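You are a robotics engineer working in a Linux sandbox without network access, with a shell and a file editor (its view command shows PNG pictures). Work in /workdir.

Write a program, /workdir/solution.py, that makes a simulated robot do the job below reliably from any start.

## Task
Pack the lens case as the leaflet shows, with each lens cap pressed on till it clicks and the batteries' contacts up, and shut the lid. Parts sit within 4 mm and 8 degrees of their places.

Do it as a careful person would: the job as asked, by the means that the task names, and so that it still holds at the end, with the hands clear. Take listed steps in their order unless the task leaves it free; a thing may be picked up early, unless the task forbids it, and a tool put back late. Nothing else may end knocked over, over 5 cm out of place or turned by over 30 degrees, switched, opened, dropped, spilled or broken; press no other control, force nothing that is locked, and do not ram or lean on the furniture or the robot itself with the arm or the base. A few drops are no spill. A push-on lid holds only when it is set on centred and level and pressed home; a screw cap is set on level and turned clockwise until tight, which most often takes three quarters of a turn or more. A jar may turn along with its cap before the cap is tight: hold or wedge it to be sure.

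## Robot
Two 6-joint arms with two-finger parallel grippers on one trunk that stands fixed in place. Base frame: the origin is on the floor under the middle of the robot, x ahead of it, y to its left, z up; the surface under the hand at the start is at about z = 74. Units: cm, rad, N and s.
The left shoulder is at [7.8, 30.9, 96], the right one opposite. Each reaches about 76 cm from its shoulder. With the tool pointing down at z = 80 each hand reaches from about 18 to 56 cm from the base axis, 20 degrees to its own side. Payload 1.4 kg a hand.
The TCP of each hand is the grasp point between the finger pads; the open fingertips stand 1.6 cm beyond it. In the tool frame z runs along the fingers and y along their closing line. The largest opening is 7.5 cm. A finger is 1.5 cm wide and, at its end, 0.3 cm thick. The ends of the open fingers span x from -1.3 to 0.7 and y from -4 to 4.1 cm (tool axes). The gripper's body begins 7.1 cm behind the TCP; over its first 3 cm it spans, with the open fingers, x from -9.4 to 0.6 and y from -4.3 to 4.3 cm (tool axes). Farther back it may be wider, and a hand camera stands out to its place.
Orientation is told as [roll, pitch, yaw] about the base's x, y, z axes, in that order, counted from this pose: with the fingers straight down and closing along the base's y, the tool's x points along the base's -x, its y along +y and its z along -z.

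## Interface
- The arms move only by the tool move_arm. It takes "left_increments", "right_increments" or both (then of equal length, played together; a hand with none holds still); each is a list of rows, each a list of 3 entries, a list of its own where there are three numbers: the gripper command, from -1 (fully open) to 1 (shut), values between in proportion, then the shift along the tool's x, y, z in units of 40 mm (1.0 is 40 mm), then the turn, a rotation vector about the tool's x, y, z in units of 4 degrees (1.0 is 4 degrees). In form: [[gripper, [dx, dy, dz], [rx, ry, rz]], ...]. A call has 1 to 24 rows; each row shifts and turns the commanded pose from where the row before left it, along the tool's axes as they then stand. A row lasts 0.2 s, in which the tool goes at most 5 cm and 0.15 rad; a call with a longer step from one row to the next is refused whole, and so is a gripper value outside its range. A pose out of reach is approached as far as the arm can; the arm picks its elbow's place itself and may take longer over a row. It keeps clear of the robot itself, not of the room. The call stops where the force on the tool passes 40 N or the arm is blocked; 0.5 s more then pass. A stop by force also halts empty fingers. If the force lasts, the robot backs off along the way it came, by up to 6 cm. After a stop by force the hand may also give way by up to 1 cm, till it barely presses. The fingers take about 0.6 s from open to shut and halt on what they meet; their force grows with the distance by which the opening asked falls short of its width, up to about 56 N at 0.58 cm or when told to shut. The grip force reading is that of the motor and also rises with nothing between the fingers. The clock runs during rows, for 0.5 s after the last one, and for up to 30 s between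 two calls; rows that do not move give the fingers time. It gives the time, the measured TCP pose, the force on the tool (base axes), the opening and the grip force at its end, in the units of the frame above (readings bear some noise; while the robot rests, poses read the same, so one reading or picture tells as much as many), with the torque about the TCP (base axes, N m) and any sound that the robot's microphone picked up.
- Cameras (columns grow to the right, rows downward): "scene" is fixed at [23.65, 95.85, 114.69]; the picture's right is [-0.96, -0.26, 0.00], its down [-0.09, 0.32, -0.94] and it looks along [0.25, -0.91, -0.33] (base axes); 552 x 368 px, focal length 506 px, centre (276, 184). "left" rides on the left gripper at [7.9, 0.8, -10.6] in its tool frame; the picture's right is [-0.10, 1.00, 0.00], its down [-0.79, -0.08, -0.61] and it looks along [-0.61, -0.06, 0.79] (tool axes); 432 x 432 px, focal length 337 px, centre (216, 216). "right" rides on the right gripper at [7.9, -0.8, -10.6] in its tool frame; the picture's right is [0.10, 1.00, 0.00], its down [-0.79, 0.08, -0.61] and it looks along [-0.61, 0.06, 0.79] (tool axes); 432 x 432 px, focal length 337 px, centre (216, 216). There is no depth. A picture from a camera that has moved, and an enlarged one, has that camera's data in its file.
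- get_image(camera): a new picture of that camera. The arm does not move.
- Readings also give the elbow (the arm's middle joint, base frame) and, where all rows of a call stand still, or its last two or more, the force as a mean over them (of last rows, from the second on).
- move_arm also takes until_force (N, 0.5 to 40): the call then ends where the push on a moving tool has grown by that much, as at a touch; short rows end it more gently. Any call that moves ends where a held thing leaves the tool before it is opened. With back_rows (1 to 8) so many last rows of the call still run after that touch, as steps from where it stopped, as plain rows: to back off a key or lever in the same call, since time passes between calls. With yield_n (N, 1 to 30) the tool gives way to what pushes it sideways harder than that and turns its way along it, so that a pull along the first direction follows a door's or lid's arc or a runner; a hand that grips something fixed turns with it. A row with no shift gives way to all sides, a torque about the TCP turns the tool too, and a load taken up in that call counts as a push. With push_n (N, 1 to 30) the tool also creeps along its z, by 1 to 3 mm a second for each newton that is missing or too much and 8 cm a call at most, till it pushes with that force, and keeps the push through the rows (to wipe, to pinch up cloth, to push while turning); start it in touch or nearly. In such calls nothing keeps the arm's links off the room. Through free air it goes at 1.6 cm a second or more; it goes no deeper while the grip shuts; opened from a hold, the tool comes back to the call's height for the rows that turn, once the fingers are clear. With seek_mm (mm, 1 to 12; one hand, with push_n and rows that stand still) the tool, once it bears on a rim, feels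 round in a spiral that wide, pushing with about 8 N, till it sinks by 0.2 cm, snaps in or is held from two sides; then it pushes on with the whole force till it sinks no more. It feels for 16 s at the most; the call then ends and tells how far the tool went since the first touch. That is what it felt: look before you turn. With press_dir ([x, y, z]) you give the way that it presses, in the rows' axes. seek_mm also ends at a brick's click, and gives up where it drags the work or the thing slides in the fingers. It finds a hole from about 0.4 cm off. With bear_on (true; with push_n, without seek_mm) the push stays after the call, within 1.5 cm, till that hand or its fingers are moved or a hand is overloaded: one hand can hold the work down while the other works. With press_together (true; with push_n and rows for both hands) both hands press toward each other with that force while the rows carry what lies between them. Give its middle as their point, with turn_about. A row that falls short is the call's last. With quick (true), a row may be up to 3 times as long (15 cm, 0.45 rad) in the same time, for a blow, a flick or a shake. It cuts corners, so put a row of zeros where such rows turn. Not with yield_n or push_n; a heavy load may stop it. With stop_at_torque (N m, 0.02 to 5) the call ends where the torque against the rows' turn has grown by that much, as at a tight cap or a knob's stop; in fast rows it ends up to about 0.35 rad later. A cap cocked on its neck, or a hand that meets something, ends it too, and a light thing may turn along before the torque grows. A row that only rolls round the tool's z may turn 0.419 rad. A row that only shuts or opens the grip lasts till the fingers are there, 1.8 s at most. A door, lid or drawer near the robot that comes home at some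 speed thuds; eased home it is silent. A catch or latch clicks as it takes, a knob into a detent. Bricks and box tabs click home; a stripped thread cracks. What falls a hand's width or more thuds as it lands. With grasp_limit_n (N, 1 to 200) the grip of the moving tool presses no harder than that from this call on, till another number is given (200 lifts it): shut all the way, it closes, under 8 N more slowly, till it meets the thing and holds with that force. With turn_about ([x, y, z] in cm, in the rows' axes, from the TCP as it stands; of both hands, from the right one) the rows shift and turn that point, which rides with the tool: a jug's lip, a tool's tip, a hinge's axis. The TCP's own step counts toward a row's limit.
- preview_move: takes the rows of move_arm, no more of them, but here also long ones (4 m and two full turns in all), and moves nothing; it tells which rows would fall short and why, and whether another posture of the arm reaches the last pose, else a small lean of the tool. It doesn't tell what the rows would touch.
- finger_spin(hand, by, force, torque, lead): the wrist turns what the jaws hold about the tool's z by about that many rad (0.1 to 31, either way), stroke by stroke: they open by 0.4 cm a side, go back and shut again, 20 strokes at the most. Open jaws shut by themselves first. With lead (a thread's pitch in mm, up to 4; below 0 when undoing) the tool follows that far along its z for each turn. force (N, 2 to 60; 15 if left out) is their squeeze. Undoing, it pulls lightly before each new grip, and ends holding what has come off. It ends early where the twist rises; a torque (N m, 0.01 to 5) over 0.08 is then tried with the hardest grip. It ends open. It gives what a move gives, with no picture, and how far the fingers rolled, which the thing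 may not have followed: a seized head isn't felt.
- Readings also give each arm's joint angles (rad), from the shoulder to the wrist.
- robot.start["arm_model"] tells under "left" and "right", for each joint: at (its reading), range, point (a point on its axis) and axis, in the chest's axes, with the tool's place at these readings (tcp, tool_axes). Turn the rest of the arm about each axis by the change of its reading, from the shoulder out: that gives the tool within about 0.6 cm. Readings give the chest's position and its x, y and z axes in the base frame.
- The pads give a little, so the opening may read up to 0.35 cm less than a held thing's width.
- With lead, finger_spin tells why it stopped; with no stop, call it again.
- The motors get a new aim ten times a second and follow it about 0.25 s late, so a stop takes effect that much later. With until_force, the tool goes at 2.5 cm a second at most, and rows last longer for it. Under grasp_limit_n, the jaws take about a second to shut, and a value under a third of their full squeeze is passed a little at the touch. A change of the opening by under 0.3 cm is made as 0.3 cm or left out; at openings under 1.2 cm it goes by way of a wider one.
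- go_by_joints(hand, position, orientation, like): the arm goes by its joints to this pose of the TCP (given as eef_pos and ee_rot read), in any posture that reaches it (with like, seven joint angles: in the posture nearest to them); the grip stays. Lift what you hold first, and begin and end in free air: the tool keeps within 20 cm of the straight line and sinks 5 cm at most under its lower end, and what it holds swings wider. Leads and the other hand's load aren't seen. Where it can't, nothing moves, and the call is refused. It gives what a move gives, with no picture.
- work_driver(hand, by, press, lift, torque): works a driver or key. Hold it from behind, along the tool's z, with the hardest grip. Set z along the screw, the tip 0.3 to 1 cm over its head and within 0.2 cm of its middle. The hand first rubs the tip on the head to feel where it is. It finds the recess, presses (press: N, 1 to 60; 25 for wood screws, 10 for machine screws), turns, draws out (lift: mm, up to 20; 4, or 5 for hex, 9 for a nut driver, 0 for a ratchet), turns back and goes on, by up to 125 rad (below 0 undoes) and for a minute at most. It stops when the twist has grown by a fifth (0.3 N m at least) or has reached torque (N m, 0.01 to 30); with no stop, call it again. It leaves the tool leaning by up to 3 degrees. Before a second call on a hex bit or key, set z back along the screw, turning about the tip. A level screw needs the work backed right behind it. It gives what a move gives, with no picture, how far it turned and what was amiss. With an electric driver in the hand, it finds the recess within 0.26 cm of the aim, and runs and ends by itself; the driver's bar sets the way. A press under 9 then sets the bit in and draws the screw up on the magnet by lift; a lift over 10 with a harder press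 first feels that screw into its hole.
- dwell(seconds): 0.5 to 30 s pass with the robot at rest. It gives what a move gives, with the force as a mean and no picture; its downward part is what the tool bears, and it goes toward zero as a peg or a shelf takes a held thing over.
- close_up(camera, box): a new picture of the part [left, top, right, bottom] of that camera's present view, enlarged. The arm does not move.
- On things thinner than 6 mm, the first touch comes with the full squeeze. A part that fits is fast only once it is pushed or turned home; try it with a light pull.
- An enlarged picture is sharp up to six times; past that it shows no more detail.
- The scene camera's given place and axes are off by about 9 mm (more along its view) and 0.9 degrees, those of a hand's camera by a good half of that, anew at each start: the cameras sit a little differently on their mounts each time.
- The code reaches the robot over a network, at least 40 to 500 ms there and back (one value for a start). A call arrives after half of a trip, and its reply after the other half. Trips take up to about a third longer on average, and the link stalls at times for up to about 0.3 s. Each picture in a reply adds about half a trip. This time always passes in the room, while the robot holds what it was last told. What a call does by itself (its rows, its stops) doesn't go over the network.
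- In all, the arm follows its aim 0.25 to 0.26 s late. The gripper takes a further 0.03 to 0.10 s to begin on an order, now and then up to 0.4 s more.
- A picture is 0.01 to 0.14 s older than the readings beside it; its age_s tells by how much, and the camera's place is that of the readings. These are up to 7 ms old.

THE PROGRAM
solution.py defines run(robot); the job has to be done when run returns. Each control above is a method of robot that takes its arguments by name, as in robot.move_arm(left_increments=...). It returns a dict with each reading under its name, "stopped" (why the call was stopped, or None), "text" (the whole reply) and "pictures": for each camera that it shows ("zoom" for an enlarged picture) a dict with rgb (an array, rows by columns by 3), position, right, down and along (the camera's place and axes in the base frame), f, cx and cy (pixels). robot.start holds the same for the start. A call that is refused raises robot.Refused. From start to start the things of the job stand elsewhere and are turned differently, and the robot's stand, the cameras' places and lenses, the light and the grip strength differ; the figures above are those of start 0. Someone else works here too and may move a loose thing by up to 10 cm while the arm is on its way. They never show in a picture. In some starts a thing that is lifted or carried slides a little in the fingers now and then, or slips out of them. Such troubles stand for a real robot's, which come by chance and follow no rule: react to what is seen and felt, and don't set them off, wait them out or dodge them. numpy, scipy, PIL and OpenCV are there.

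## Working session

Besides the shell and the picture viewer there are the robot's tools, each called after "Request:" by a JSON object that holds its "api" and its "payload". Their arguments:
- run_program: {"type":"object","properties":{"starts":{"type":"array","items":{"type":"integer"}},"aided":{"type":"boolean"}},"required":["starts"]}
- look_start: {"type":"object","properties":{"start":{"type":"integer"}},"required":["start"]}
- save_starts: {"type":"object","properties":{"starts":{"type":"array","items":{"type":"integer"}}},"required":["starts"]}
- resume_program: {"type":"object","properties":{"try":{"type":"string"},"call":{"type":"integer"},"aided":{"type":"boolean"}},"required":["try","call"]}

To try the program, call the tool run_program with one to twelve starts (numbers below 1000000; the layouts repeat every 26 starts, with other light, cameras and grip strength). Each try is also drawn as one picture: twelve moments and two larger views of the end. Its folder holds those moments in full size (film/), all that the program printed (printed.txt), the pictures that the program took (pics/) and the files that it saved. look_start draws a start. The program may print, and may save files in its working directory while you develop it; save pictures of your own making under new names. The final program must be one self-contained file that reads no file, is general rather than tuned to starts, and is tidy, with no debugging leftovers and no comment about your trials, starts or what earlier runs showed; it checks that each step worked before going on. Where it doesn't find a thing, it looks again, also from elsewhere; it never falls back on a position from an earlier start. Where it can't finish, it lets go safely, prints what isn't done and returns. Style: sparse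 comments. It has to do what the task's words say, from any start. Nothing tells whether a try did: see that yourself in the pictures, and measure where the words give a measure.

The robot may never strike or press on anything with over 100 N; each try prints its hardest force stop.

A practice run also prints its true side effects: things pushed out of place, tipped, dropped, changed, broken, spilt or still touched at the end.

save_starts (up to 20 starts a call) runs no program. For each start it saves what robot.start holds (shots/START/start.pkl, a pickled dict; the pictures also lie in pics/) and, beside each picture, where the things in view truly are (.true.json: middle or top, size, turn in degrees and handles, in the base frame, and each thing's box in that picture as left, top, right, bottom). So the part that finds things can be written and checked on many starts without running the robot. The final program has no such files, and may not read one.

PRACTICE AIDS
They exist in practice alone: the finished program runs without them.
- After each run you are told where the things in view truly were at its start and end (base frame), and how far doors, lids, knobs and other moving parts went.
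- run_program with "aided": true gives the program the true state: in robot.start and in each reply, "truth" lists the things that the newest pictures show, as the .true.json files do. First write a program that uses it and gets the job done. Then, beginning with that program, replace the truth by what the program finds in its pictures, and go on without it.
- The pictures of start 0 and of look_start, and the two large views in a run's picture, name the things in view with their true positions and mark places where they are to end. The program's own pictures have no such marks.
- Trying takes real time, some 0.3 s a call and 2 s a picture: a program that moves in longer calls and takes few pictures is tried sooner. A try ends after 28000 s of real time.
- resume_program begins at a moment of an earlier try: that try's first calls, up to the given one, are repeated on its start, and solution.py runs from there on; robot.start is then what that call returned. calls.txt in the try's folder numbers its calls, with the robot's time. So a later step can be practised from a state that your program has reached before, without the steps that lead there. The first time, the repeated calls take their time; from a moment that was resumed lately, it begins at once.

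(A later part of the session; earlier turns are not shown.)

```bash
cd /workdir; wc -l src/*; ls runs | tail -20; cat src/j_job.py
```

```text
   164 src/a_geo.py
   227 src/b_edges.py
   301 src/c_models.py
   447 src/d_world.py
    35 src/e_body.py
   291 src/f_arm.py
   230 src/g_look.py
   220 src/h_plan.py
   286 src/i_hands.py
   344 src/j_job.py
  2545 total
059_start105
059_start90
059_start91
059_start92
059_start93
059_start95
059_start96
059_start97
059_start98
059_start99
060_start106
060_start107
060_start108
060_start109
060_start110
060_start111
060_start113
060_start115
060_start116
060_start117


# Deciding what to do next.

KINDS = 'lens', 'cap', 'filter', 'battery'
LIMIT = {'take': 5.5, 'lens': 4.5, 'cap': 4.5, 'filter': 4.5, 'battery': 4.5, 'lid': 4.0}
Need = namedtuple('Need', 'part strain limit')


def least_strain(picks, places):
    return min(table.min() for table in picks.values()) + min(table.min() for _, _, table in places)


class Planner(Hands):
    def __init__(self, robot):
        super().__init__(robot)
        self.hopeful, self.bad_pockets = True, []

    def around(self, part, case=None, skip=(), lid=None):
        """The solids to stay clear of while handling a part; a cap is to touch its lens, and foam may be grazed."""
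        case = shift(z=-0.3 * part.tumbled) @ (self.world.case if case is None else case)
        return self.world.solids((*skip, *self.world.mates(part)), case, lid) + STAND

    def picks(self, part, pose, solids):
        table = sides(part)[:, None] @ turning_grips(part) if part.tumbled else grips(part)
        return {arm: pick_strain(arm, part, pose, solids, table) for arm in self.arms}

    def places(self, part, case, solids):
        return [(arm, seat, place_strain(arm, part, case @ seat, solids))
                for arm in self.arms for seat in self.world.free_seats(part)]

    def direct(self, part, picks, places, case):
        return cheapest(best_carry(arm, part, picks[arm], table, case @ seat, seat) for arm, seat, table in places)

    def righting(self, part, avoid=()):
        """The first of the carries, each with a turn about the closing line, that stand a tumbled part up."""
        solids, picks = self.world.solids((part,)) + STAND, self.picks(part, part.pose, self.around(part))
        spots, frames, table = free_spots(self.world, part, solids + list(avoid), 800)[0][:45], sides(part), turning_grips(part)
        spots, widths = np.stack([spots, spots @ turn(2, np.pi)]), np.round(breadth(part, frames), 1)
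        options, lever = [Carry(np.inf, None, part, None, None, None)], norm((table @ shift(z=1.1) - part.middle)[:, :3, 3])
        for width in np.unique(widths) if spots.size else ():
            side = frames[widths == width][0]
            costs = np.array([pick_strain(arm, part, rests(part, side, spots)[..., None, :, :], solids, side @ table)
                              for arm in self.arms])
            to_go = np.where(np.arange(4) % (2 if part.kind == 'filter' else 4), np.inf, np.zeros(costs.shape[1:-1]))
            for _ in range(3):
                holding = (costs + to_go[..., None]).min((1, 2, 3), keepdims=True)
                resting = 4 + (costs + holding).min((0, 4))
                # A part lying one way round is the same as one lying the other way on the reversed spot.
                to_go = np.minimum(to_go, np.minimum(resting, resting[::-1, :, [0, 3, 2, 1]]))
            for arm, onward in zip(self.arms, costs + to_go[..., None]):
                total = np.where((widths == width)[:, None], picks[arm] + onward.min((0, 1, 2)) + 0.4 * lever, np.inf)
                k, g = np.unravel_index((total + part.failures * RANDOM.random(total.shape)).argmin(), total.shape)
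                pose = rests(part, frames[k], spots).reshape(-1, 4, 4)[onward[..., g].argmin()]
                options.append(Carry(total[k, g], arm, part, frames[k] @ table[g], pose, None))
        return cheapest(options)

    def aside(self, part, case, avoid=()):
        """To the best spot on the table from which to take the part to its seat once the case is at this pose."""
        if part.tumbled:
            return self.righting(part, avoid)
        picks = self.picks(part, part.pose, self.around(part))
        places = self.places(part, case, self.around(part, case, self.world.loose(), LID_OPEN))
        solids = self.world.solids((part,)) + STAND + case_solids(case)
        options = [Carry(np.inf, None, part, None, None, None)]
        for spot, room in list(zip(*free_spots(self.world, part, solids + list(avoid), 800)))[:50]:
            there = self.picks(part, spot, solids)
            first = cheapest(best_carry(arm, part, picks[arm], there[arm], spot) for arm in picks)
            second = min(self.direct(part, there, places, case).cost, 10)
            options.append(first._replace(cost=first.cost + second + 4 / room + norm(spot[:3, 3] - part.pose[:3, 3]) / 80))
        return cheapest(options)

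    def next_carry(self, part):
        """Straight to its seat, or first to a spot where the same or the other hand can take it better."""
        if part.tumbled:
            return self.righting(part)
        solids, case = self.around(part), self.world.case
        picks, places = self.picks(part, part.pose, solids), self.places(part, case, solids)
        direct = self.direct(part, picks, places, case)
        if direct.cost <= least_strain(picks, places) + {'cap': 1.5, 'filter': 10}.get(part.kind, 3):
            return direct
        relay = self.aside(part, case)
        return direct if direct.cost < relay.cost else relay

    def unblock(self, parts):
        """The carry that takes away a neighbour which keeps the hands from one of these parts."""
        case = self.world.case
        standing = [p for p in self.world.loose() if p.slot is None and p.pose is not None]
        for part in parts:
            near = sorted(set(standing) - {part}, key=lambda p: norm(p.pose[:2, 3] - part.pose[:2, 3]))[:4]
            for others in [[p] for p in near] + [near]:
                picks = self.picks(part, part.pose, self.around(part, skip=others))
                places = self.places(part, case, self.around(part, skip=others, lid=LID_OPEN))
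                if others and np.isfinite(least_strain(picks, places)):
                    keep_out = [Solid(part.pose, (-9, 9), (-9, 9), (0, 6), 9)]
                    carry = cheapest(self.aside(other, case, keep_out) for other in others)
                    if np.isfinite(carry.cost):
                        return carry
        return None

    def taking(self, part, *lids):
        """The need to reach a part with the lid at one of these angles. The limit allows for a far part's own strain."""
        def strain_at(case):
            return min(table.min() for lid in lids
                       for table in self.picks(part, part.pose, self.around(part, case, self.world.loose(), lid)).values())
        return Need(part, strain_at, max(LIMIT['take'], strain_at(shift(x=500)) + 1.5))

    def placing(self, part, seat):
        earlier = [p for p in self.world.loose() if KINDS.index(p.kind) <= KINDS.index(part.kind)]

        def strain_at(case):
            solids = self.around(part, case, self.world.loose(), LID_OPEN)
            solids += [p.solid(case @ s) for p in earlier for s in p.seats() if norm(s[:2, 3] - seat[:2, 3]) > 1]
            return min(place_strain(arm, part, case @ seat, solids).min() for arm in self.arms)
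        return Need(part, strain_at, LIMIT[part.kind])

    def shutting(self):
        def strain_at(case):
            return min(plan_lid(arm, self.world, case, LID_OPEN, 0.0, self.world.loose()).cost for arm in self.arms)
        return Need(None, strain_at, LIMIT['lid'])

    def swing_to(self, goal):
        swing = cheapest(plan_lid(arm, self.world, self.world.case, self.world.lid, goal) for arm in self.arms)
        return swing if np.isfinite(swing.cost) else None

    def pull_options(self, case, pockets, discs, least):
        """Every drag from this pose by an arm that reaches a pocket, with the discs that it comes too near."""
        ways = circle(0, 0, 0, 1, 16)[0][:, :2]
        corners = case_solids(shift())[0].corners()
        front = min(apply(self.world.case, corners)[:, 0].min() - 0.5, self.world.table[0, 0] + 0.5)
        for pocket in pockets:
            cost, arm = cheapest((pin_strain(arm, self.world, case, pocket, self.world.loose()).min(), arm) for arm in self.arms)
            if cost < 5:
                poses = trail(case, pocket, ways, 11)
                near = np.logical_or.accumulate(clearance(poses, discs) < least, 1)
                on_table = apply(poses, corners)[..., 0].min(-1) > front
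                for k, length in zip(*grid(range(len(ways)), (3, 5, 7, 9, 11))):
                    if on_table[k, length - 1]:
                        yield (Drag(arm, pocket, ways[k], length, poses[k, :length]), near[k, length - 1],
                               cost + 6 * self.bad_pockets.count(tuple(pocket)))

    def plan_drags(self, needs, spare):
        """The cheapest drags after which all needs are met, and the parts to take out of their way first.
        spare holds the needs to reach those parts that can be taken at present."""
        world, movable = self.world, {need.part for need in spare}
        things = [t for t in world.loose() + [world.rack] if t.pose is not None]
        owners = np.array([t for t in things for _ in outline(t)] + [None] * len(world.leaflet_outline()))
        discs = np.vstack([outline(t) for t in things] + [world.leaflet_outline()])
        least = np.minimum(clearance(world.case, discs) - 0.2, 1.5)
        pockets = {tuple(seat[:2, 3]) for p in world.loose('lens') + world.loose('battery') for seat in world.free_seats(p)}
        heap, order, tried, expanded = [(0.0, 0, (), frozenset(), False)], itertools.count(1), set(), set()

        def cell(case, size):
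            return tuple(np.round(np.r_[case[:2, 3], 18 * yaw_of(case)] / size))

        def holds(need, drag):
            return all(need.strain(case) < need.limit - 0.7 for case in drag.poses[:-3:-1])

        def pinned(drag):
            return pin_strain(drag.arm, world, drag.poses[-1], drag.pocket, world.loose()).min() < 5

        while heap and len(tried) < 2500:
            cost, _, drags, in_way, done = heapq.heappop(heap)
            if done:
                return drags, in_way
            case = drags[-1].poses[-1] if drags else world.case
            if drags and cell(case, 2) not in tried:
                unmet = next((need for need in needs if not holds(need, drags[-1])), None)
                if unmet:
                    needs = [unmet] + [need for need in needs if need is not unmet]
                elif pinned(drags[-1]):
                    buried = {need.part for need in spare if not holds(need, drags[-1])} - in_way
                    heapq.heappush(heap, (cost + 3 * len(buried), next(order), drags, in_way | buried, True))
                else:
                    continue
                tried.add(cell(case, 2))
            if len(drags) < 4 and cell(case, 4) not in expanded and (not drags or pinned(drags[-1])):
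                expanded.add(cell(case, 4))
                for drag, near, effort in self.pull_options(case, map(np.array, sorted(pockets)), discs, least):
                    met = frozenset(owners[near]) - in_way
                    if met <= movable and cell(drag.poses[-1], 2) not in tried:
                        extra = 2.5 + drag.length / 6 + effort / 2 + 3 * len(met)
                        heapq.heappush(heap, (cost + extra, next(order), drags + (drag,), in_way | met, False))
        return None

    def next_move(self):
        """The case is slid till all is in reach, parts behind the lid are fetched with it half lowered, then all is packed."""
        world, case, loose = self.world, self.world.case, self.world.loose()
        if not loose:
            return self.swing_to(0.0)
        known = [p for p in loose if p.pose is not None]
        for carry in (self.righting(p, case_solids(case)) for p in known if p.tumbled):
            if np.isfinite(carry.cost):
                return carry
        spare = [need for need in (self.taking(p, LID_OPEN) for p in known) if need.strain(case) <= need.limit]
        shut_in = [p for p in known if p not in [need.part for need in spare]]
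        lowered = world.lid if world.lid < 1.4 else LID_AJAR + LID_PLAY
        behind = [n.part for n in (self.taking(p, lowered) for p in shut_in)
                  if n.part.slot is None and n.strain(case) <= n.limit and n.part.failures < 6]
        if world.lid < LID_OPEN:
            carry = cheapest([Carry(np.inf, *[None] * 5)] + [self.aside(p, case, case_solids(case)) for p in behind])
            carry = carry if np.isfinite(carry.cost) else self.unblock(behind)
            if carry:
                return carry
            for part in shut_in:
                part.failures += 3
            return self.swing_to(LID_OPEN)
        due = next(world.loose(kind) for kind in KINDS if world.loose(kind))
        needs = [self.taking(p, LID_OPEN, LID_AJAR + LID_PLAY) if p.slot is None else self.taking(p, LID_OPEN)
                 for p in shut_in + [need.part for need in spare if need.part.slot is not None]]
        needs = [need for need in needs if np.isfinite(need.limit)] + [self.shutting()]
        needs += [self.placing(p, seat) for p in {p.name: p for p in loose}.values() for seat in world.free_seats(p)]
        spare = [need for need in spare if need.part.slot is None]
        unmet = [need for need in needs if need.strain(case) > need.limit]
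        if len(known) < len(loose) and not self.peeked and self.swing_to(LID_AJAR):
            self.peeked = True
            return self.swing_to(LID_AJAR)
        plan = unmet and self.hopeful and self.plan_drags(unmet + [n for n in needs if n not in unmet], spare)
        self.hopeful = self.hopeful and plan is not None
        if plan:
            return self.clear_way(*plan, due)
        carries = [self.next_carry(p) for p in due if p.pose is not None and p not in behind]
        carry = min(carries, key=lambda carry: carry.cost + 2 * carry.part.failures, default=None)
        if behind and self.swing_to(LID_AJAR):
            self.hopeful = True
            return self.swing_to(LID_AJAR)
        if carry and np.isfinite(carry.cost):
            return carry
        for need in unmet:
            plan = need.part in due and self.plan_drags([need], spare)
            if plan:
                return self.clear_way(*plan, due)
        if not carries:
            self.must_search = True
            raise Trouble(f'the {due[0].name} was not found')
        return self.unblock([carry.part for carry in carries])

    def clear_way(self, drags, in_way, due):
        """Packs or sets aside one of the parts in the case's way; with none left, the first drag."""
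        if not in_way:
            return drags[0]
        swept = [s for drag in drags for case in drag.poses[::2] for s in case_solids(case)]
        options = []
        for part in in_way:
            carry = self.next_carry(part) if part in due else None
            if not (carry and carry.seat is not None and carry.cost < 6
                    and all(norm(carry.seat[:2, 3] - drag.pocket) > 1 for drag in drags) and part.kind != 'battery'):
                carry = self.aside(part, drags[-1].poses[-1], swept)
            options.append(carry)
        carry = cheapest(options)
        return carry if np.isfinite(carry.cost) else self.unblock(list(in_way))


class Packer(Planner):
    def __init__(self, robot):
        super().__init__(robot)
        self.move, self.troubled = None, False
        self.setbacks = Trouble, robot.Refused, ValueError, np.linalg.LinAlgError

    def pack(self):
        self.survey()
        patience = 25
        for _ in range(100):
            try:
                self.step()
            except self.setbacks as trouble:
                print(trouble)
                self.note_failure()
                patience -= 4 if self.move is None else 1
            if patience < 0 or not self.world.loose() and self.world.lid == 0:
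                return

    def step(self):
        world, self.move = self.world, None
        for arm in self.arms if self.troubled else ():
            self.recover(arm)
        self.troubled = False
        if world.adrift:
            self.find_case()
        if self.must_search:
            self.search_missing()
        self.move = self.next_move()
        if self.move is None:
            for part in world.loose():
                if part.tumbled and part.pose is not None:
                    self.mislay(part)
            raise Trouble('the next step is out of reach')
        {Carry: self.carry, Drag: self.drag, Swing: self.swing}[type(self.move)](self.move)

    def note_failure(self):
        self.troubled = True
        if isinstance(self.move, Carry):
            self.move.part.failures += 1
        if isinstance(self.move, Drag):
            self.bad_pockets.append(tuple(self.move.pocket))
        if isinstance(self.move, (Drag, Swing)):
            self.world.adrift = 10.0

    def recover(self, arm):
        """Takes back any push, gets the hand clear, and stands a part that it still holds on the table."""
        if arm.parked and arm.held is None:
            return
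        if arm.held is not None and arm.held.kind == 'cap' and 'snap' in arm.heard:
            arm.held.seat = arm.held.seats()[0]
            self.let_go(arm, 1.0)
        if arm.dropped:
            arm.held.pose = arm.tool @ arm.hold
            self.mislay(arm.held, tumbled=True)
            arm.held = None
        arm.line(arm.tool, 0.6)
        for most in (3, 9):
            arm.back_off(min(TABLE + 12 - arm.tool[2, 3], most))
        if arm.held is not None:
            with suppress(Trouble):
                if self.world.adrift:
                    self.find_case()
            self.check_hold(arm)
            self.put_back(arm)

    def withdraw(self, arm):
        """Parks the arm. A part for which no place is found is lowered onto what is below it."""
        with suppress(*self.setbacks):
            if self.troubled:
                self.recover(arm)
        with suppress(*self.setbacks):
            if arm.held is not None:
                arm.line(shift(z=TABLE - arm.held.lowest(arm.tool @ arm.hold)) @ arm.tool, 0.4, until_force=8)
                self.let_go(arm, 2.0)
                arm.back_off(8)
            arm.travel(arm.park)

    def undone(self):
        return [f'pack the {part.name}' for part in self.world.loose()] + ['shut the lid'] * bool(self.world.lid)


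def run(robot):
    packer = Packer(robot)
    try:
        packer.pack()
    except packer.setbacks as trouble:
        print(trouble)
    for arm in sorted(packer.arms, key=lambda arm: arm.parked):
        packer.withdraw(arm)
    print('Not done: ' + ', '.join(packer.undone()) if packer.undone() else 'The case is packed and shut.')
```

```bash
cd /workdir; cat src/i_hands.py src/g_look.py
```

```text
# Taking things and putting them down.

class Hands(Lookout):
    def pick(self, carry):
        world, arm, part, grip = self.world, carry.arm, carry.part, carry.grip
        self.use(arm)
        across, expected = breadth(part, grip), part.pose
        arm.set_width(min(across + 1.7, 7.5), grasp_limit_n=SQUEEZE[part.kind])
        tool = expected @ grip
        arm.travel(arm.joints(hover(tool, hover_height(tool))))
        pose, seen = self.inspect(arm, part, 1.2 + 0.4 * min(part.failures, 2)), part if part.slot is None else world.rack
        # What was found in the same place again may merely show badly from here.
        if pose is None and part.failures > 1 and not part.tumbled and seen.last_pose is not None:
            pose = expected if norm((seen.pose - seen.last_pose)[:2, 3]) < 1 else None
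        if pose is None:
            world.empty += [(expected @ part.middle)[:2, 3]] * part.tumbled
            self.lose(seen)
        if norm(pose[:2, 3] - expected[:2, 3]) > 1:
            raise Trouble(f'the {part.name} has moved')
        tool = pose @ grip
        above = hover(tool, part.solid(pose).corners()[:, 2].max() - tool[2, 3] + 1.6 if part.tumbled else BITE[part.kind] + 0.6)
        arm.go(above)
        arm.settle(above, 0.25, 0.4)
        arm.go(tool, 0.6)
        for higher in (0, 0.25, 0.5):
            arm.settle(shift(z=higher) @ tool, 0.15, 0.12)
            arm.set_width(0, 6)
            misfit = arm.width - across + 0.1
            if abs(misfit) < (0.8 if part.tumbled and across > 2 else 0.35):
                break
            arm.set_width(min(across + 1.7, 7.5), 3)
            if misfit < 0.4 - across:
                world.empty.append((pose @ part.middle)[:2, 3])
            # Only a lens that was taken by its wider ring is worth another try, a little higher.
            if part.kind != 'lens' or not 0 < misfit < 1 or higher > 0.4:
                self.lose(part)
        # The closing fingers centre the part and square it up.
        arm.hold = arm.first_hold = from_twist(to_twist(inv(arm.tool) @ tool) * [1, 0, 1, 0, 1, 0]) @ inv(grip)
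        arm.held, arm.held_width, arm.heard, part.slot = part, arm.width, '', None
        arm.go(shift(z=2.5 + part.tumbled) @ arm.tool, 0.5)
        self.check_hold(arm)

    def mislay(self, thing, tumbled=False):
        self.world.move(thing, None)
        thing.seat, thing.slot, thing.tumbled = None, None, tumbled or thing.tumbled
        self.must_search, self.peeked = True, False

    def lose(self, thing, tumbled=False):
        self.mislay(thing, tumbled)
        raise Trouble(f'the {thing.name} is not where it was thought to be')

    def check_hold(self, arm, view=None):
        """Finds how the part sits in the fingers; it may have slid or swung about the pads."""
        part = arm.held
        model = part.any_side(48, ANY) if part.tumbled else part.close
        view = view or self.view(arm, part.solid(arm.tool @ arm.hold).corners(0.6))
        x, z, pitch = grid(span(0.66, 0.06), span(1.2, 0.06) - 0.24, span(24 * DEG, 1.5 * DEG))
        holds = shift(x, 0, z + 1.1) @ turn(1, pitch) @ shift(z=-1.1) @ arm.first_hold
        unlikely = 0.09 * np.log1p((x * x + z * z) / 0.16 + (pitch / 0.06) ** 2)
        hold = holds[np.argmax(match(view, model, view.tool @ holds, 0.06) - unlikely)]
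        fit = Fit(view, model, inv(arm.mount) @ hold, (0.14, 0.08, 0.05), outer_doubt(hold, 0.05, 0.06, 0.05, 0.015, 0.01, 0.015))
        if fit.support > 0.6:
            arm.hold = arm.mount @ fit.pose
        part.pose = arm.tool @ arm.hold

    def tool_for(self, arm, pose, planned):
        """The tool's pose that puts the held part at pose, turned as near to the planned one as the part allows."""
        tool = pose @ inv(arm.hold)
        error = wrap(yaw_of(planned @ turn(2, np.pi / 2)) - yaw_of(tool @ turn(2, np.pi / 2)))
        place = shift(*pose[:3, 3])
        return place @ turn(2, error - wrap(error, arm.held.period) if arm.held.period else error) @ inv(place) @ tool

    def sight(self, arm, seat):
        """The held part's place as the hand's camera has it from here."""
        world, part, case = self.world, arm.held, self.sight_case(arm)
        part.pose = arm.tool @ arm.hold
        if part.kind != 'cap':
            self.check_hold(arm)
            return case @ seat
        lens = world.part('lens', part.colour)
        lens.pose = case @ lens.seat
        view = self.view(arm, np.vstack([part.solid().corners(0.4), DEPTH * EZ + lens.solid().corners(0.3)[:20]]))
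        self.check_hold(arm, view)
        view = view.without([part.solid()])
        fit = Fit(view, world.unhidden(view, lens.model, lens.pose, (lens, part)) or lens.model, inv(view.pose) @ lens.pose,
                  (0.35, 0.2, 0.1, 0.06), doubt(0.15, 0.15, 0.04, 0.003, 0.003, 0.001))
        return (fit.world @ inv(lens.seat) if fit.support > 0.5 else case) @ seat

    def insert(self, carry):
        world, arm, part = self.world, carry.arm, carry.part
        depth = CAP_DEPTH if part.kind == 'cap' else DEPTH
        goal = world.case @ carry.seat

        def target(up):
            tool = self.tool_for(arm, goal, carry.pose @ carry.grip)
            if slack(arm.joints(tool)) < -0.1 or lean_of(inv(carry.pose @ carry.grip) @ tool) > 12 * DEG:
                raise Trouble(f'the {part.name} has swung in the fingers')
            return shift(z=up) @ tool

        def height():
            return (inv(goal) @ arm.tool @ arm.hold)[2, 3]

        arm.travel(arm.joints(target(rise(part))))
        goal = self.sight(arm, carry.seat)
        for nudge in (0, 0, -0.2, 0.2, 0):
            arm.go(target(depth + 1))
            arm.settle(target(depth + 1), 0.2, 0.3)
            goal = shift(*nudge * unit(arm.tool[:3, 0] * [1, 1, 0])) @ self.sight(arm, carry.seat)
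            arm.go(target(depth + 0.45), 0.3)
            arm.settle(target(depth + 0.45), 0.1, 0.2)
            if (self.press_on if part.kind == 'cap' else self.slide_in)(arm, target, height):
                arm.line(shift(z=-0.2) @ arm.tool, 0.6)
                self.let_go(arm, 1.0)
                part.seat = carry.seat
                arm.go(shift(z=4) @ arm.tool)
                return part.kind == 'cap' or self.check_seat(arm, part)
            reached = height()
            arm.line(arm.tool, 0.6)
            arm.go(shift(z=depth + 1.2 - height()) @ arm.tool, 0.5)
            if not -0.5 < reached < depth + 0.9:
                break
            self.check_hold(arm)
        world.adrift = 1.5
        raise Trouble(f'the {part.name} does not go in')

    def check_seat(self, arm, part):
        view = self.view(arm, part.solid(self.world.case @ part.seat).corners(1.0))
        if not (self.world.seated(view, part, part.seat) or any(self.seat_verdicts(part, part.seat))):
            self.lose(part, tumbled=True)

    def slide_in(self, arm, target, height):
        """Lowers the part into its pocket; one that catches on the rim is led back to the middle and wiggled."""
        arm.line(target(DEPTH - 1.8), 0.25)
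        aside = np.zeros(3)
        for radius in (0, 0, 0.3, 0.55):
            if height() > DEPTH - 0.7:
                aside = np.clip(aside + (target(0) - arm.tool)[:3, 3] * [1, 1, 0], -1, 1)
                arm.push(shift(*aside) @ target(height()), -5 * EZ, 0.3)
            if height() > DEPTH - 0.7 and radius:
                arm.play([shift(*step) @ arm.aim for step in circle(0, 0, 0, radius, 8)[0]] + [arm.aim])
        if height() < DEPTH - 0.7:
            arm.line(target(-0.7), 0.3)
        if 0.4 <= height() < DEPTH - 0.7:
            arm.push(target(0), -7 * EZ)
        return height() < 0.5

    def press_on(self, arm, target, height):
        """Presses straight down till the cap clicks; one that stays on the lens's rim is felt round it first."""
        arm.line(target(CAP_DEPTH - 0.5), 0.2)
        arm.push(target(height()), -5 * EZ)
        if height() > CAP_DEPTH - 0.35:
            arm.play([], 3, push_n=12, seek_mm=4, press_dir=(-arm.tool[2, :3]).tolist())
            arm.reset_command()
        for force in (11, 17, 24):
            if 'snap' not in arm.heard and -0.5 < height() < CAP_DEPTH - 0.35:
                arm.push(target(height()), -force * EZ)
        return 'snap' in arm.heard

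    def let_go(self, arm, room):
        arm.held.pose, arm.held = arm.tool @ arm.hold, None
        arm.set_width(min(arm.held_width + room, 7.5), 2)
        arm.take_up()

    def set_down(self, carry):
        arm, part = carry.arm, carry.part

        def target(up):
            return shift(z=up) @ self.tool_for(arm, carry.pose, carry.pose @ carry.grip)

        arm.travel(arm.joints(target(2.5)))
        self.check_hold(arm)
        arm.go(target(0.6), 0.6)
        arm.settle(target(0.6), 0.4, 0.25)
        arm.line(target(-0.7), 0.25)
        arm.line(shift(z=-0.15) @ arm.tool, 0.4)
        rest = target(0) @ arm.hold
        self.let_go(arm, 1.8)
        self.world.lay(part, shift(*(part.pose - rest)[:2, 3]) @ rest)
        arm.go(hover(arm.tool, hover_height(arm.tool)), 0.7)
        if self.inspect(arm, part) is None:
            self.lose(part, tumbled=True)

    def carry(self, carry):
        self.pick(carry)
        (self.set_down if carry.seat is None else self.insert)(carry)

    def drag(self, drag):
        world, arm = self.world, drag.arm
        self.use(arm)
        arm.set_width(0, 3)
        # The drag ends early where no one pose of the hand would serve all the way.
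        costs = np.maximum.accumulate([pin_strain(arm, world, case, drag.pocket) for case in (world.case, *drag.poses[::2])])
        last = np.isfinite(costs).any((1, 2, 3)).sum() - 1
        if last < 2:
            raise Trouble('the fingers cannot get at the pocket')
        drag = drag._replace(length=2 * last - 1, poses=drag.poses[:2 * last - 1])
        choice = np.unravel_index(np.argmin(costs[0] + costs[last]), costs[0].shape)

        def pin(way):
            return pin_poses(arm, (world.case @ np.r_[drag.pocket, 0, 1])[:2] + way * drag.way)[choice]

        def gone():
            return (arm.tool @ shift(z=1.6) - pin(0) @ shift(z=1.6))[:2, 3] @ drag.way

        arm.travel(arm.joints(hover(pin(0), PIN_DEPTH + 5)))
        for height in (2.5, 0.6):
            self.sight_case(arm)
            arm.go(hover(pin(0), PIN_DEPTH + height), 0.7)
        arm.settle(hover(pin(0), PIN_DEPTH + 0.6), 0.25, 0.3)
        arm.line(hover(pin(0), -0.3), 0.4)
        short = arm.tool[2, 3] - pin(0)[2, 3]
        if short > PIN_DEPTH - 0.6:
            raise Trouble('the fingers do not go into the pocket')
        end, force = drag.length + (1.5 if drag.pocket[1] > 0 else 0.7), 0.0
        for _ in range(30):
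            before = gone()
            if before > end - 0.4 or force > 26 or arm.tool[2, 3] > pin(before)[2, 3] + max(short + 0.5, 1.2):
                break
            # Fingers that lean against the way would ride out of the pocket unless they bear down.
            arm.push(pin(min(before + 1.5, end)), force * np.r_[drag.way, min(drag.way @ arm.tool[:2, 2] + 0.2, 0)], 0.7)
            force = max(force + 3 * (min(1.3, end - before) - gone() + before), 0)
        share = int(np.clip(gone() - end + drag.length - 0.5, 0, len(drag.poses) - 1))
        arm.line(shift(*-0.5 * drag.way) @ arm.tool, 0.7)
        arm.take_up()
        start, world.adrift = world.case, 1.5
        world.calibration.put_case(drag.poses[share], 1.5)
        arm.go(hover(arm.tool, PIN_DEPTH + 1), 0.7)
        arm.back_off(4)
        self.find_case()
        if norm((world.case - start) @ np.r_[drag.pocket, 0, 1]) < 0.8:
            raise Trouble('the case does not slide')

    def swing(self, swing):
        world, (_, arm, way, goal) = self.world, swing
        self.use(arm)
        arm.set_width(7.5, 3)
        angles = lid_angles(way, world.lid, goal - LID_PLAY * (goal == LID_AJAR), 1.3, int(abs(goal - world.lid) / 0.05) + 2)
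        tools = lid_path(world.case, way, angles)
        arm.travel(arm.joints(tools[0] @ shift(z=-5)))
        for back in (2.5, 0):
            arm.go(tools[0] @ shift(z=-back), 0.7)
            arm.settle(tools[0] @ shift(z=-back), 0.3, 0.3)
        arm.play(fk(arm.side, arm.joints(tools)))
        world.lid = goal
        if goal:
            arm.go(lid_path(world.case, way, np.array([goal]))[0], 0.5)
            arm.go(arm.tool @ shift(z=-5), 0.7)
        else:
            out = -(world.case @ turn(2, way[2]))[:3, 0]
            arm.line(shift(*2.4 * out - 0.3 * EZ) @ tools[-1], 0.2)
            arm.go(shift(*1.2 * out + 6 * EZ) @ arm.tool)
        self.see_lid(arm)
        self.must_search = bool(world.missing())
        if abs(world.lid - goal) > (15 * DEG if goal else 0):
            raise Trouble('the lid has not followed the hand')

    def see_lid(self, arm):
        world, angles = self.world, np.radians(np.arange(-3, 112, 0.7))
        points = apply(lid_frame(world.case, world.lid), oblong(0, -HINGE, 2, 31, 17.4, 3)[0])
        for distance in (34, 42):
            for view in self.view_of(arm, points, ('case', 'lid', *world.parts), distance):
                scores = match(view, LID_EDGES, lid_frame(world.case, angles), 0.35)
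                fit = Fit(view, LID_EDGES, inv(view.pose) @ lid_frame(world.case, angles[scores.argmax()]),
                          (0.6, 0.4, 0.2, 0.1), doubt(0.3, 0.3, 0.2, 0.04, 0.004, 0.012))
                if fit.support > 0.5 and fit.count > 30:
                    angle = -to_twist(inv(world.case) @ fit.world)[3]
                    world.lid = 0.0 if angle < 3 * DEG else LID_OPEN if angle > LID_OPEN - 4 * DEG else angle
                    return

    def put_back(self, arm):
        """Puts the held part on the table, however it sits in the fingers; upright if that can be done."""
        self.use(arm)
        part, grip, solids = arm.held, inv(arm.hold), self.world.solids((arm.held,)) + STAND
        side = max(sides(part), key=lambda side: side[:3, 1] @ grip[:3, 1])
        poses = rests(part, side, free_spots(self.world, part, solids, 3000)[0]).reshape(-1, 4, 4)
        hand = hand_balls(arm.width)
        lift = np.maximum(TABLE + 0.2 - (apply(poses @ grip, hand[:, :3])[..., 2] - hand[:, 3]).min(1), 0)
        cost = pick_strain(arm, part, shift(z=lift) @ poses, solids, grip) + 4 * lift + 8 * (lean_of(poses) > 0.1)
        cost += norm(poses[:, :3, 3] - arm.tool[:3, 3]) / 15
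        if not np.isfinite(cost).any():
            raise Trouble(f'there is nowhere to put the {part.name}')
        self.set_down(Carry(cost.min(), arm, part, grip, poses[cost.argmin()], None))
        if part.kind == 'cap':
            self.mislay(part, tumbled=True)


# Finding things.

SWEEP = [(heading, *joints) for headings, joints in (((0.4, 0, -0.4, -0.8), (-0.2, 1.8, 1.48, 0, 0)),
                                                     ((-0.8, -0.4, 0, 0.4), (0.25, 1.25, 1.48, 0, 0)),
                                                     ((0.2, -0.15, -0.5, -0.85), (0.58, 0.92, 1.45, -0.25, 1.57)))
         for heading in headings]
CELLS = np.c_[tuple(grid(np.arange(23, 78, 2.5), np.arange(-55, 56, 2.5), [TABLE + 1.4]))]


class Lookout:
    def __init__(self, robot):
        self.world, self.must_search, self.peeked = World(), False, False
        self.arms = [Arm(robot, self.world, side) for side in (-1, 1)]
        self.arms[0].other, self.arms[1].other = self.arms[::-1]

    def use(self, arm):
        if not arm.other.parked:
            arm.other.travel(arm.other.park)

    def view(self, arm, points=None):
        view = arm.look(points)
        view.hide_gripper()
        return view

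    def sweep(self, arm, offset):
        """Pictures of the table from well above it, and those that show how the camera sits against the fingers."""
        self.use(arm)
        views = []
        for q in SWEEP:
            arm.travel((q + offset * np.array([1, 0, 0, 0, 0, 2])) * [arm.side, 1, 1, 1, arm.side, arm.side])
            views.append(arm.look())
        blend = copy.copy(views[0])
        blend.log = np.mean([view.log for view in views], 0)
        fingers = next(([view.without([])] for view in [blend] + views if self.world.see_fingers(view)), [])
        for view in views:
            view.hide_gripper()
        return views, fingers

    def survey(self):
        world, views, fingers = self.world, [], []
        for arm in self.arms:
            arm.go(shift(z=max(102 - arm.tool[2, 3], 0)) @ arm.tool, 2.5)
        for offset in (0, -0.2):
            for arm in self.arms:
                table, own = self.sweep(arm, offset)
                views, fingers = table + views, own + fingers
            if world.search_case(views[::2]) or world.search_case(views[1::2]):
                break
        else:
            raise Trouble('the case was not found')
        world.calibrate(views, fingers)
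        world.search_leaflet(views)
        for arm in self.arms[::-1]:
            self.use(arm)
            for y in (10, 35) if world.leaflet is None else ():
                views += self.view_of(arm, np.array([[68, y * arm.side, TABLE + 7]]), (), 45)
                world.search_leaflet(views)
            for roll in (-1.0, 0.0, 1.0):
                views += self.view_of(arm, apply(world.case, CASE_EDGES.place[::5]), ('case',), 30, roll)
        world.calibrate(views, fingers)
        world.search_leaflet(views)
        self.search([t for t in world.parts if t.kind != 'filter'] + [world.rack], views, looks=8)
        world.measure_table(views)

    def view_of(self, arm, points, skip, distance, roll=None, enlarged=None):
        """Moves to where the points show well and takes a picture: a list of one view, or of none."""
        q, middle = arm.postures(6000), points.mean(0)
        q = q[arm.sees(q, middle[None], [])[:, 0]]
        ray = (arm.tool_at(q) @ arm.mount)[:, :3, 3] - middle
        shown = arm.sees(q, points, self.world.solids(skip)).mean(1)
        cost = 12 * (1 - shown) + np.abs(norm(ray) - distance) / 5 + np.abs(np.arccos(unit(ray)[:, 2]) - 0.45) * 4
        cost += norm((q - arm.q) * LEVER) / 40 if roll is None else 2 * np.abs(q[:, 5] - roll) + np.abs(q[:, 4])
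        return [self.view(arm, enlarged)] if arm.go_to_best(q, np.where(shown > 0.25, cost, np.inf)) else []

    def find_case(self):
        """Looks for the case where it is thought to be, then all around."""
        world, views = self.world, []
        for arm in sorted(self.arms, key=lambda arm: arm.parked) * 2:
            self.use(arm)
            points = apply(world.case, CASE_EDGES.place[::5])
            for view in self.view_of(arm, points, ('case',), 29 + world.adrift + 4 * len(views)):
                views.append(view)
                world.calibration.put_case(world.case, 1.5)
                if world.see_case(view) is not None or world.search_case(views):
                    world.adrift = 0.0
                    return
        raise Trouble('the case was not found')

    def sight_case(self, arm):
        """The case's pose as the hand's camera has it from here. If it should show but doesn't, it is looked for."""
        world, tool, before = self.world, arm.tool, self.world.case
        view = self.view(arm).without([arm.held.solid(tool @ arm.hold)] if arm.held else [])
        case = world.see_case(view)
        if case is None and world.shown(view) >= 30:
            world.adrift = 10.0
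            arm.back_off(4)
            clear = arm.q
            self.find_case()
            if norm(apply(world.case - before, CASE_EDGES.place)).max() > 1:
                raise Trouble('the case has been moved')
            self.use(arm)
            arm.travel(clear)
            arm.go(tool)
        return world.case if case is None else case

    def cells(self):
        return CELLS + (self.world.floor(CELLS) - TABLE)[:, None] * EZ

    def cover(self, view):
        eye, cells = view.pose[:3, 3], self.cells()
        shown = np.isfinite(view.colours(shift(), cells)[:, 0]) & self.world.in_sight(eye, cells, margin=1.0)
        return shown * np.clip((55 - norm(cells - eye)) / 25, 0, 0.8)

    def search(self, things, views=(), near=None, looks=20):
        """Looks from ever new places, at what has been seen least, until the things are found and confirmed."""
        world, fits, views = self.world, [], list(views)
        wanted = np.ones(len(CELLS)) if near is None else 0.03 + (norm(CELLS[:, :2] - near[:2]) < 12)
        wanted = wanted * np.clip((76 - np.minimum(*[norm(CELLS[:, :2] - [6, y]) for y in (30, -30)])) / 8, 0, 1)
        for left in range(looks, -1, -1):
            for view in views:
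                fits += world.sightings(view, [t for t in things if t.pose is None])
                wanted *= 1 - self.cover(view)
            for thing, votes in world.assign(fits, things):
                place = thing.pose[:2, 3]
                if votes < 0.9 and not self.confirm(thing):
                    thing.pose, fits = None, [f for f in fits if f.thing.name != thing.name
                                              or norm(f.world[:2, 3] - place) > 1.5]
            if all(t.pose is not None for t in things):
                return True
            wanted *= np.min([s.distance(CELLS) for s in world.solids()], 0) > 1
            views = self.view_most(wanted) if left else []
        return False

    def view_most(self, wanted):
        big, options = [s for s in self.world.solids() if isinstance(s.owner, str)], []
        best = np.argsort(-wanted)[:250]
        cells = self.cells()[best]
        for arm in self.arms:
            if arm.held is None:
                q = arm.postures(3000)
                q = q[(arm.gaps(q, arm.obstacles()) > [3, 8.5]).all(1)]
                reach = norm(cells - (arm.tool_at(q) @ arm.mount)[:, None, :3, 3])
                gain = (arm.sees(q, cells, big) * np.clip((55 - reach) / 25, 0, 0.8)) @ wanted[best]
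                options.append((gain.max() * (1 if arm.parked else 1.3), arm, q, gain))
        _, arm, q, gain = max(options, key=lambda option: option[0])
        self.use(arm)
        return [self.view(arm)] if arm.go_to_best(q, -gain) else []

    def search_tumbled(self, part, looks, within):
        world, tried = self.world, []
        wanted = np.exp(-np.square(norm(CELLS[:, :2] - part.last_pose[:2, 3]) / within))
        for _ in range(looks):
            for view in self.view_most(wanted):
                wanted *= 1 - self.cover(view)
                for pose in world.tumbled_sightings(view, part, within + 3)[:3]:
                    place = (pose @ part.middle)[:3, 3]
                    if not world.proved_empty(place) and sum(norm(place[:2] - other) < 2 for other in tried) < 2:
                        tried.append(place[:2])
                        if self.make_out(part, pose):
                            return

    def two_views(self, part, points, enlarged):
        """Close pictures of the points from two sides, as far as the arms can get them."""
        count = 0
        for arm, roll in itertools.product(self.nearest_arms(points.mean(0)), (-1.0, 1.0)):
            if count < 2:
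                self.use(arm)
                for view in self.view_of(arm, points, self.world.mates(part), 22, roll, enlarged):
                    count += 1
                    yield view

    def make_out(self, part, guess):
        part.pose = guess
        around = (guess @ part.middle)[:3, 3] + np.vstack([np.eye(3), -np.eye(3)]) * (norm(part.size) / 2 + 2.2)
        views = list(self.two_views(part, part.solid().corners(), around))
        if not (views and self.world.make_out(views, part)):
            part.pose = None
        return part.pose is not None

    def search_missing(self):
        """Looks for what hasn't been found or has gone: near its last place first, then farther off."""
        world = self.world
        for looks, within in ((4, 11), (12, 30)):
            standing = [t for t in world.missing() if not t.tumbled and t.kind != 'filter']
            last = [t.last_pose for t in standing if t.last_pose is not None] + [world.case @ shift(y=HINGE + 9)]
            self.search(standing, near=last[0][:3, 3], looks=looks)
            for part in world.missing():
                if part.last_pose is not None and part is not world.rack and not self.dropped_in(part):
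                    self.search_tumbled(part, looks // 2 + 2, within)
        self.must_search = False

    def dropped_in(self, part):
        """Whether a part that left the fingers over its pocket has slid home by itself."""
        for seat in self.world.free_seats(part) if part.kind != 'cap' else ():
            pose = self.world.case @ seat
            if norm(pose[:2, 3] - part.last_pose[:2, 3]) < 2.5 and sum(self.seat_verdicts(part, seat)) == 2:
                part.pose, part.seat, part.tumbled = pose, seat, False
        return part.seat is not None

    def seat_verdicts(self, part, seat):
        solid = part.solid(self.world.case @ seat)
        for view in self.two_views(part, solid.corners()[solid.corners()[:, 2] > FOAM], solid.corners(1)):
            self.world.see_case(self.view(view.arm))
            yield self.world.seated(view, part, seat)

    def nearest_arms(self, point):
        """The arms to look with, one after the other."""
        arms = sorted(self.arms, key=lambda arm: -arm.side * point[1])
        return arms[0], arms[0] if abs(point[1]) > 20 else arms[1]

    def confirm(self, thing):
        for arm in self.nearest_arms(thing.pose[:3, 3]):
            self.use(arm)
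            if self.view_of(arm, thing.solid().corners(), (thing,), 24) and self.inspect(arm, thing) is not None:
                return True
        return False

    def inspect(self, arm, thing, within=1.2):
        """Refines a resting thing's pose from an enlarged picture. Gives the pose as this hand sees it, or None."""
        world = self.world
        seen = thing if thing.slot is None else world.rack
        view = self.view(arm, np.vstack([seen.solid().corners(within), thing.solid().corners(within)]))
        fit = world.refit_tumbled(view, thing, within) if thing.tumbled else world.refit(view, seen, seen.pose, within)
        if fit is None or not thing.tumbled and fit.merit < (0.2 if thing.kind == 'lens' else 0.32):
            return None
        lower = seen.pose[2, 3] - fit.world[2, 3]
        world.move(seen, shift(z=lower * is_square(fit.world)) @ fit.world if thing.tumbled else level(fit.world, TABLE))
        return fit.world if thing.tumbled else shift(z=-lower) @ thing.pose
```

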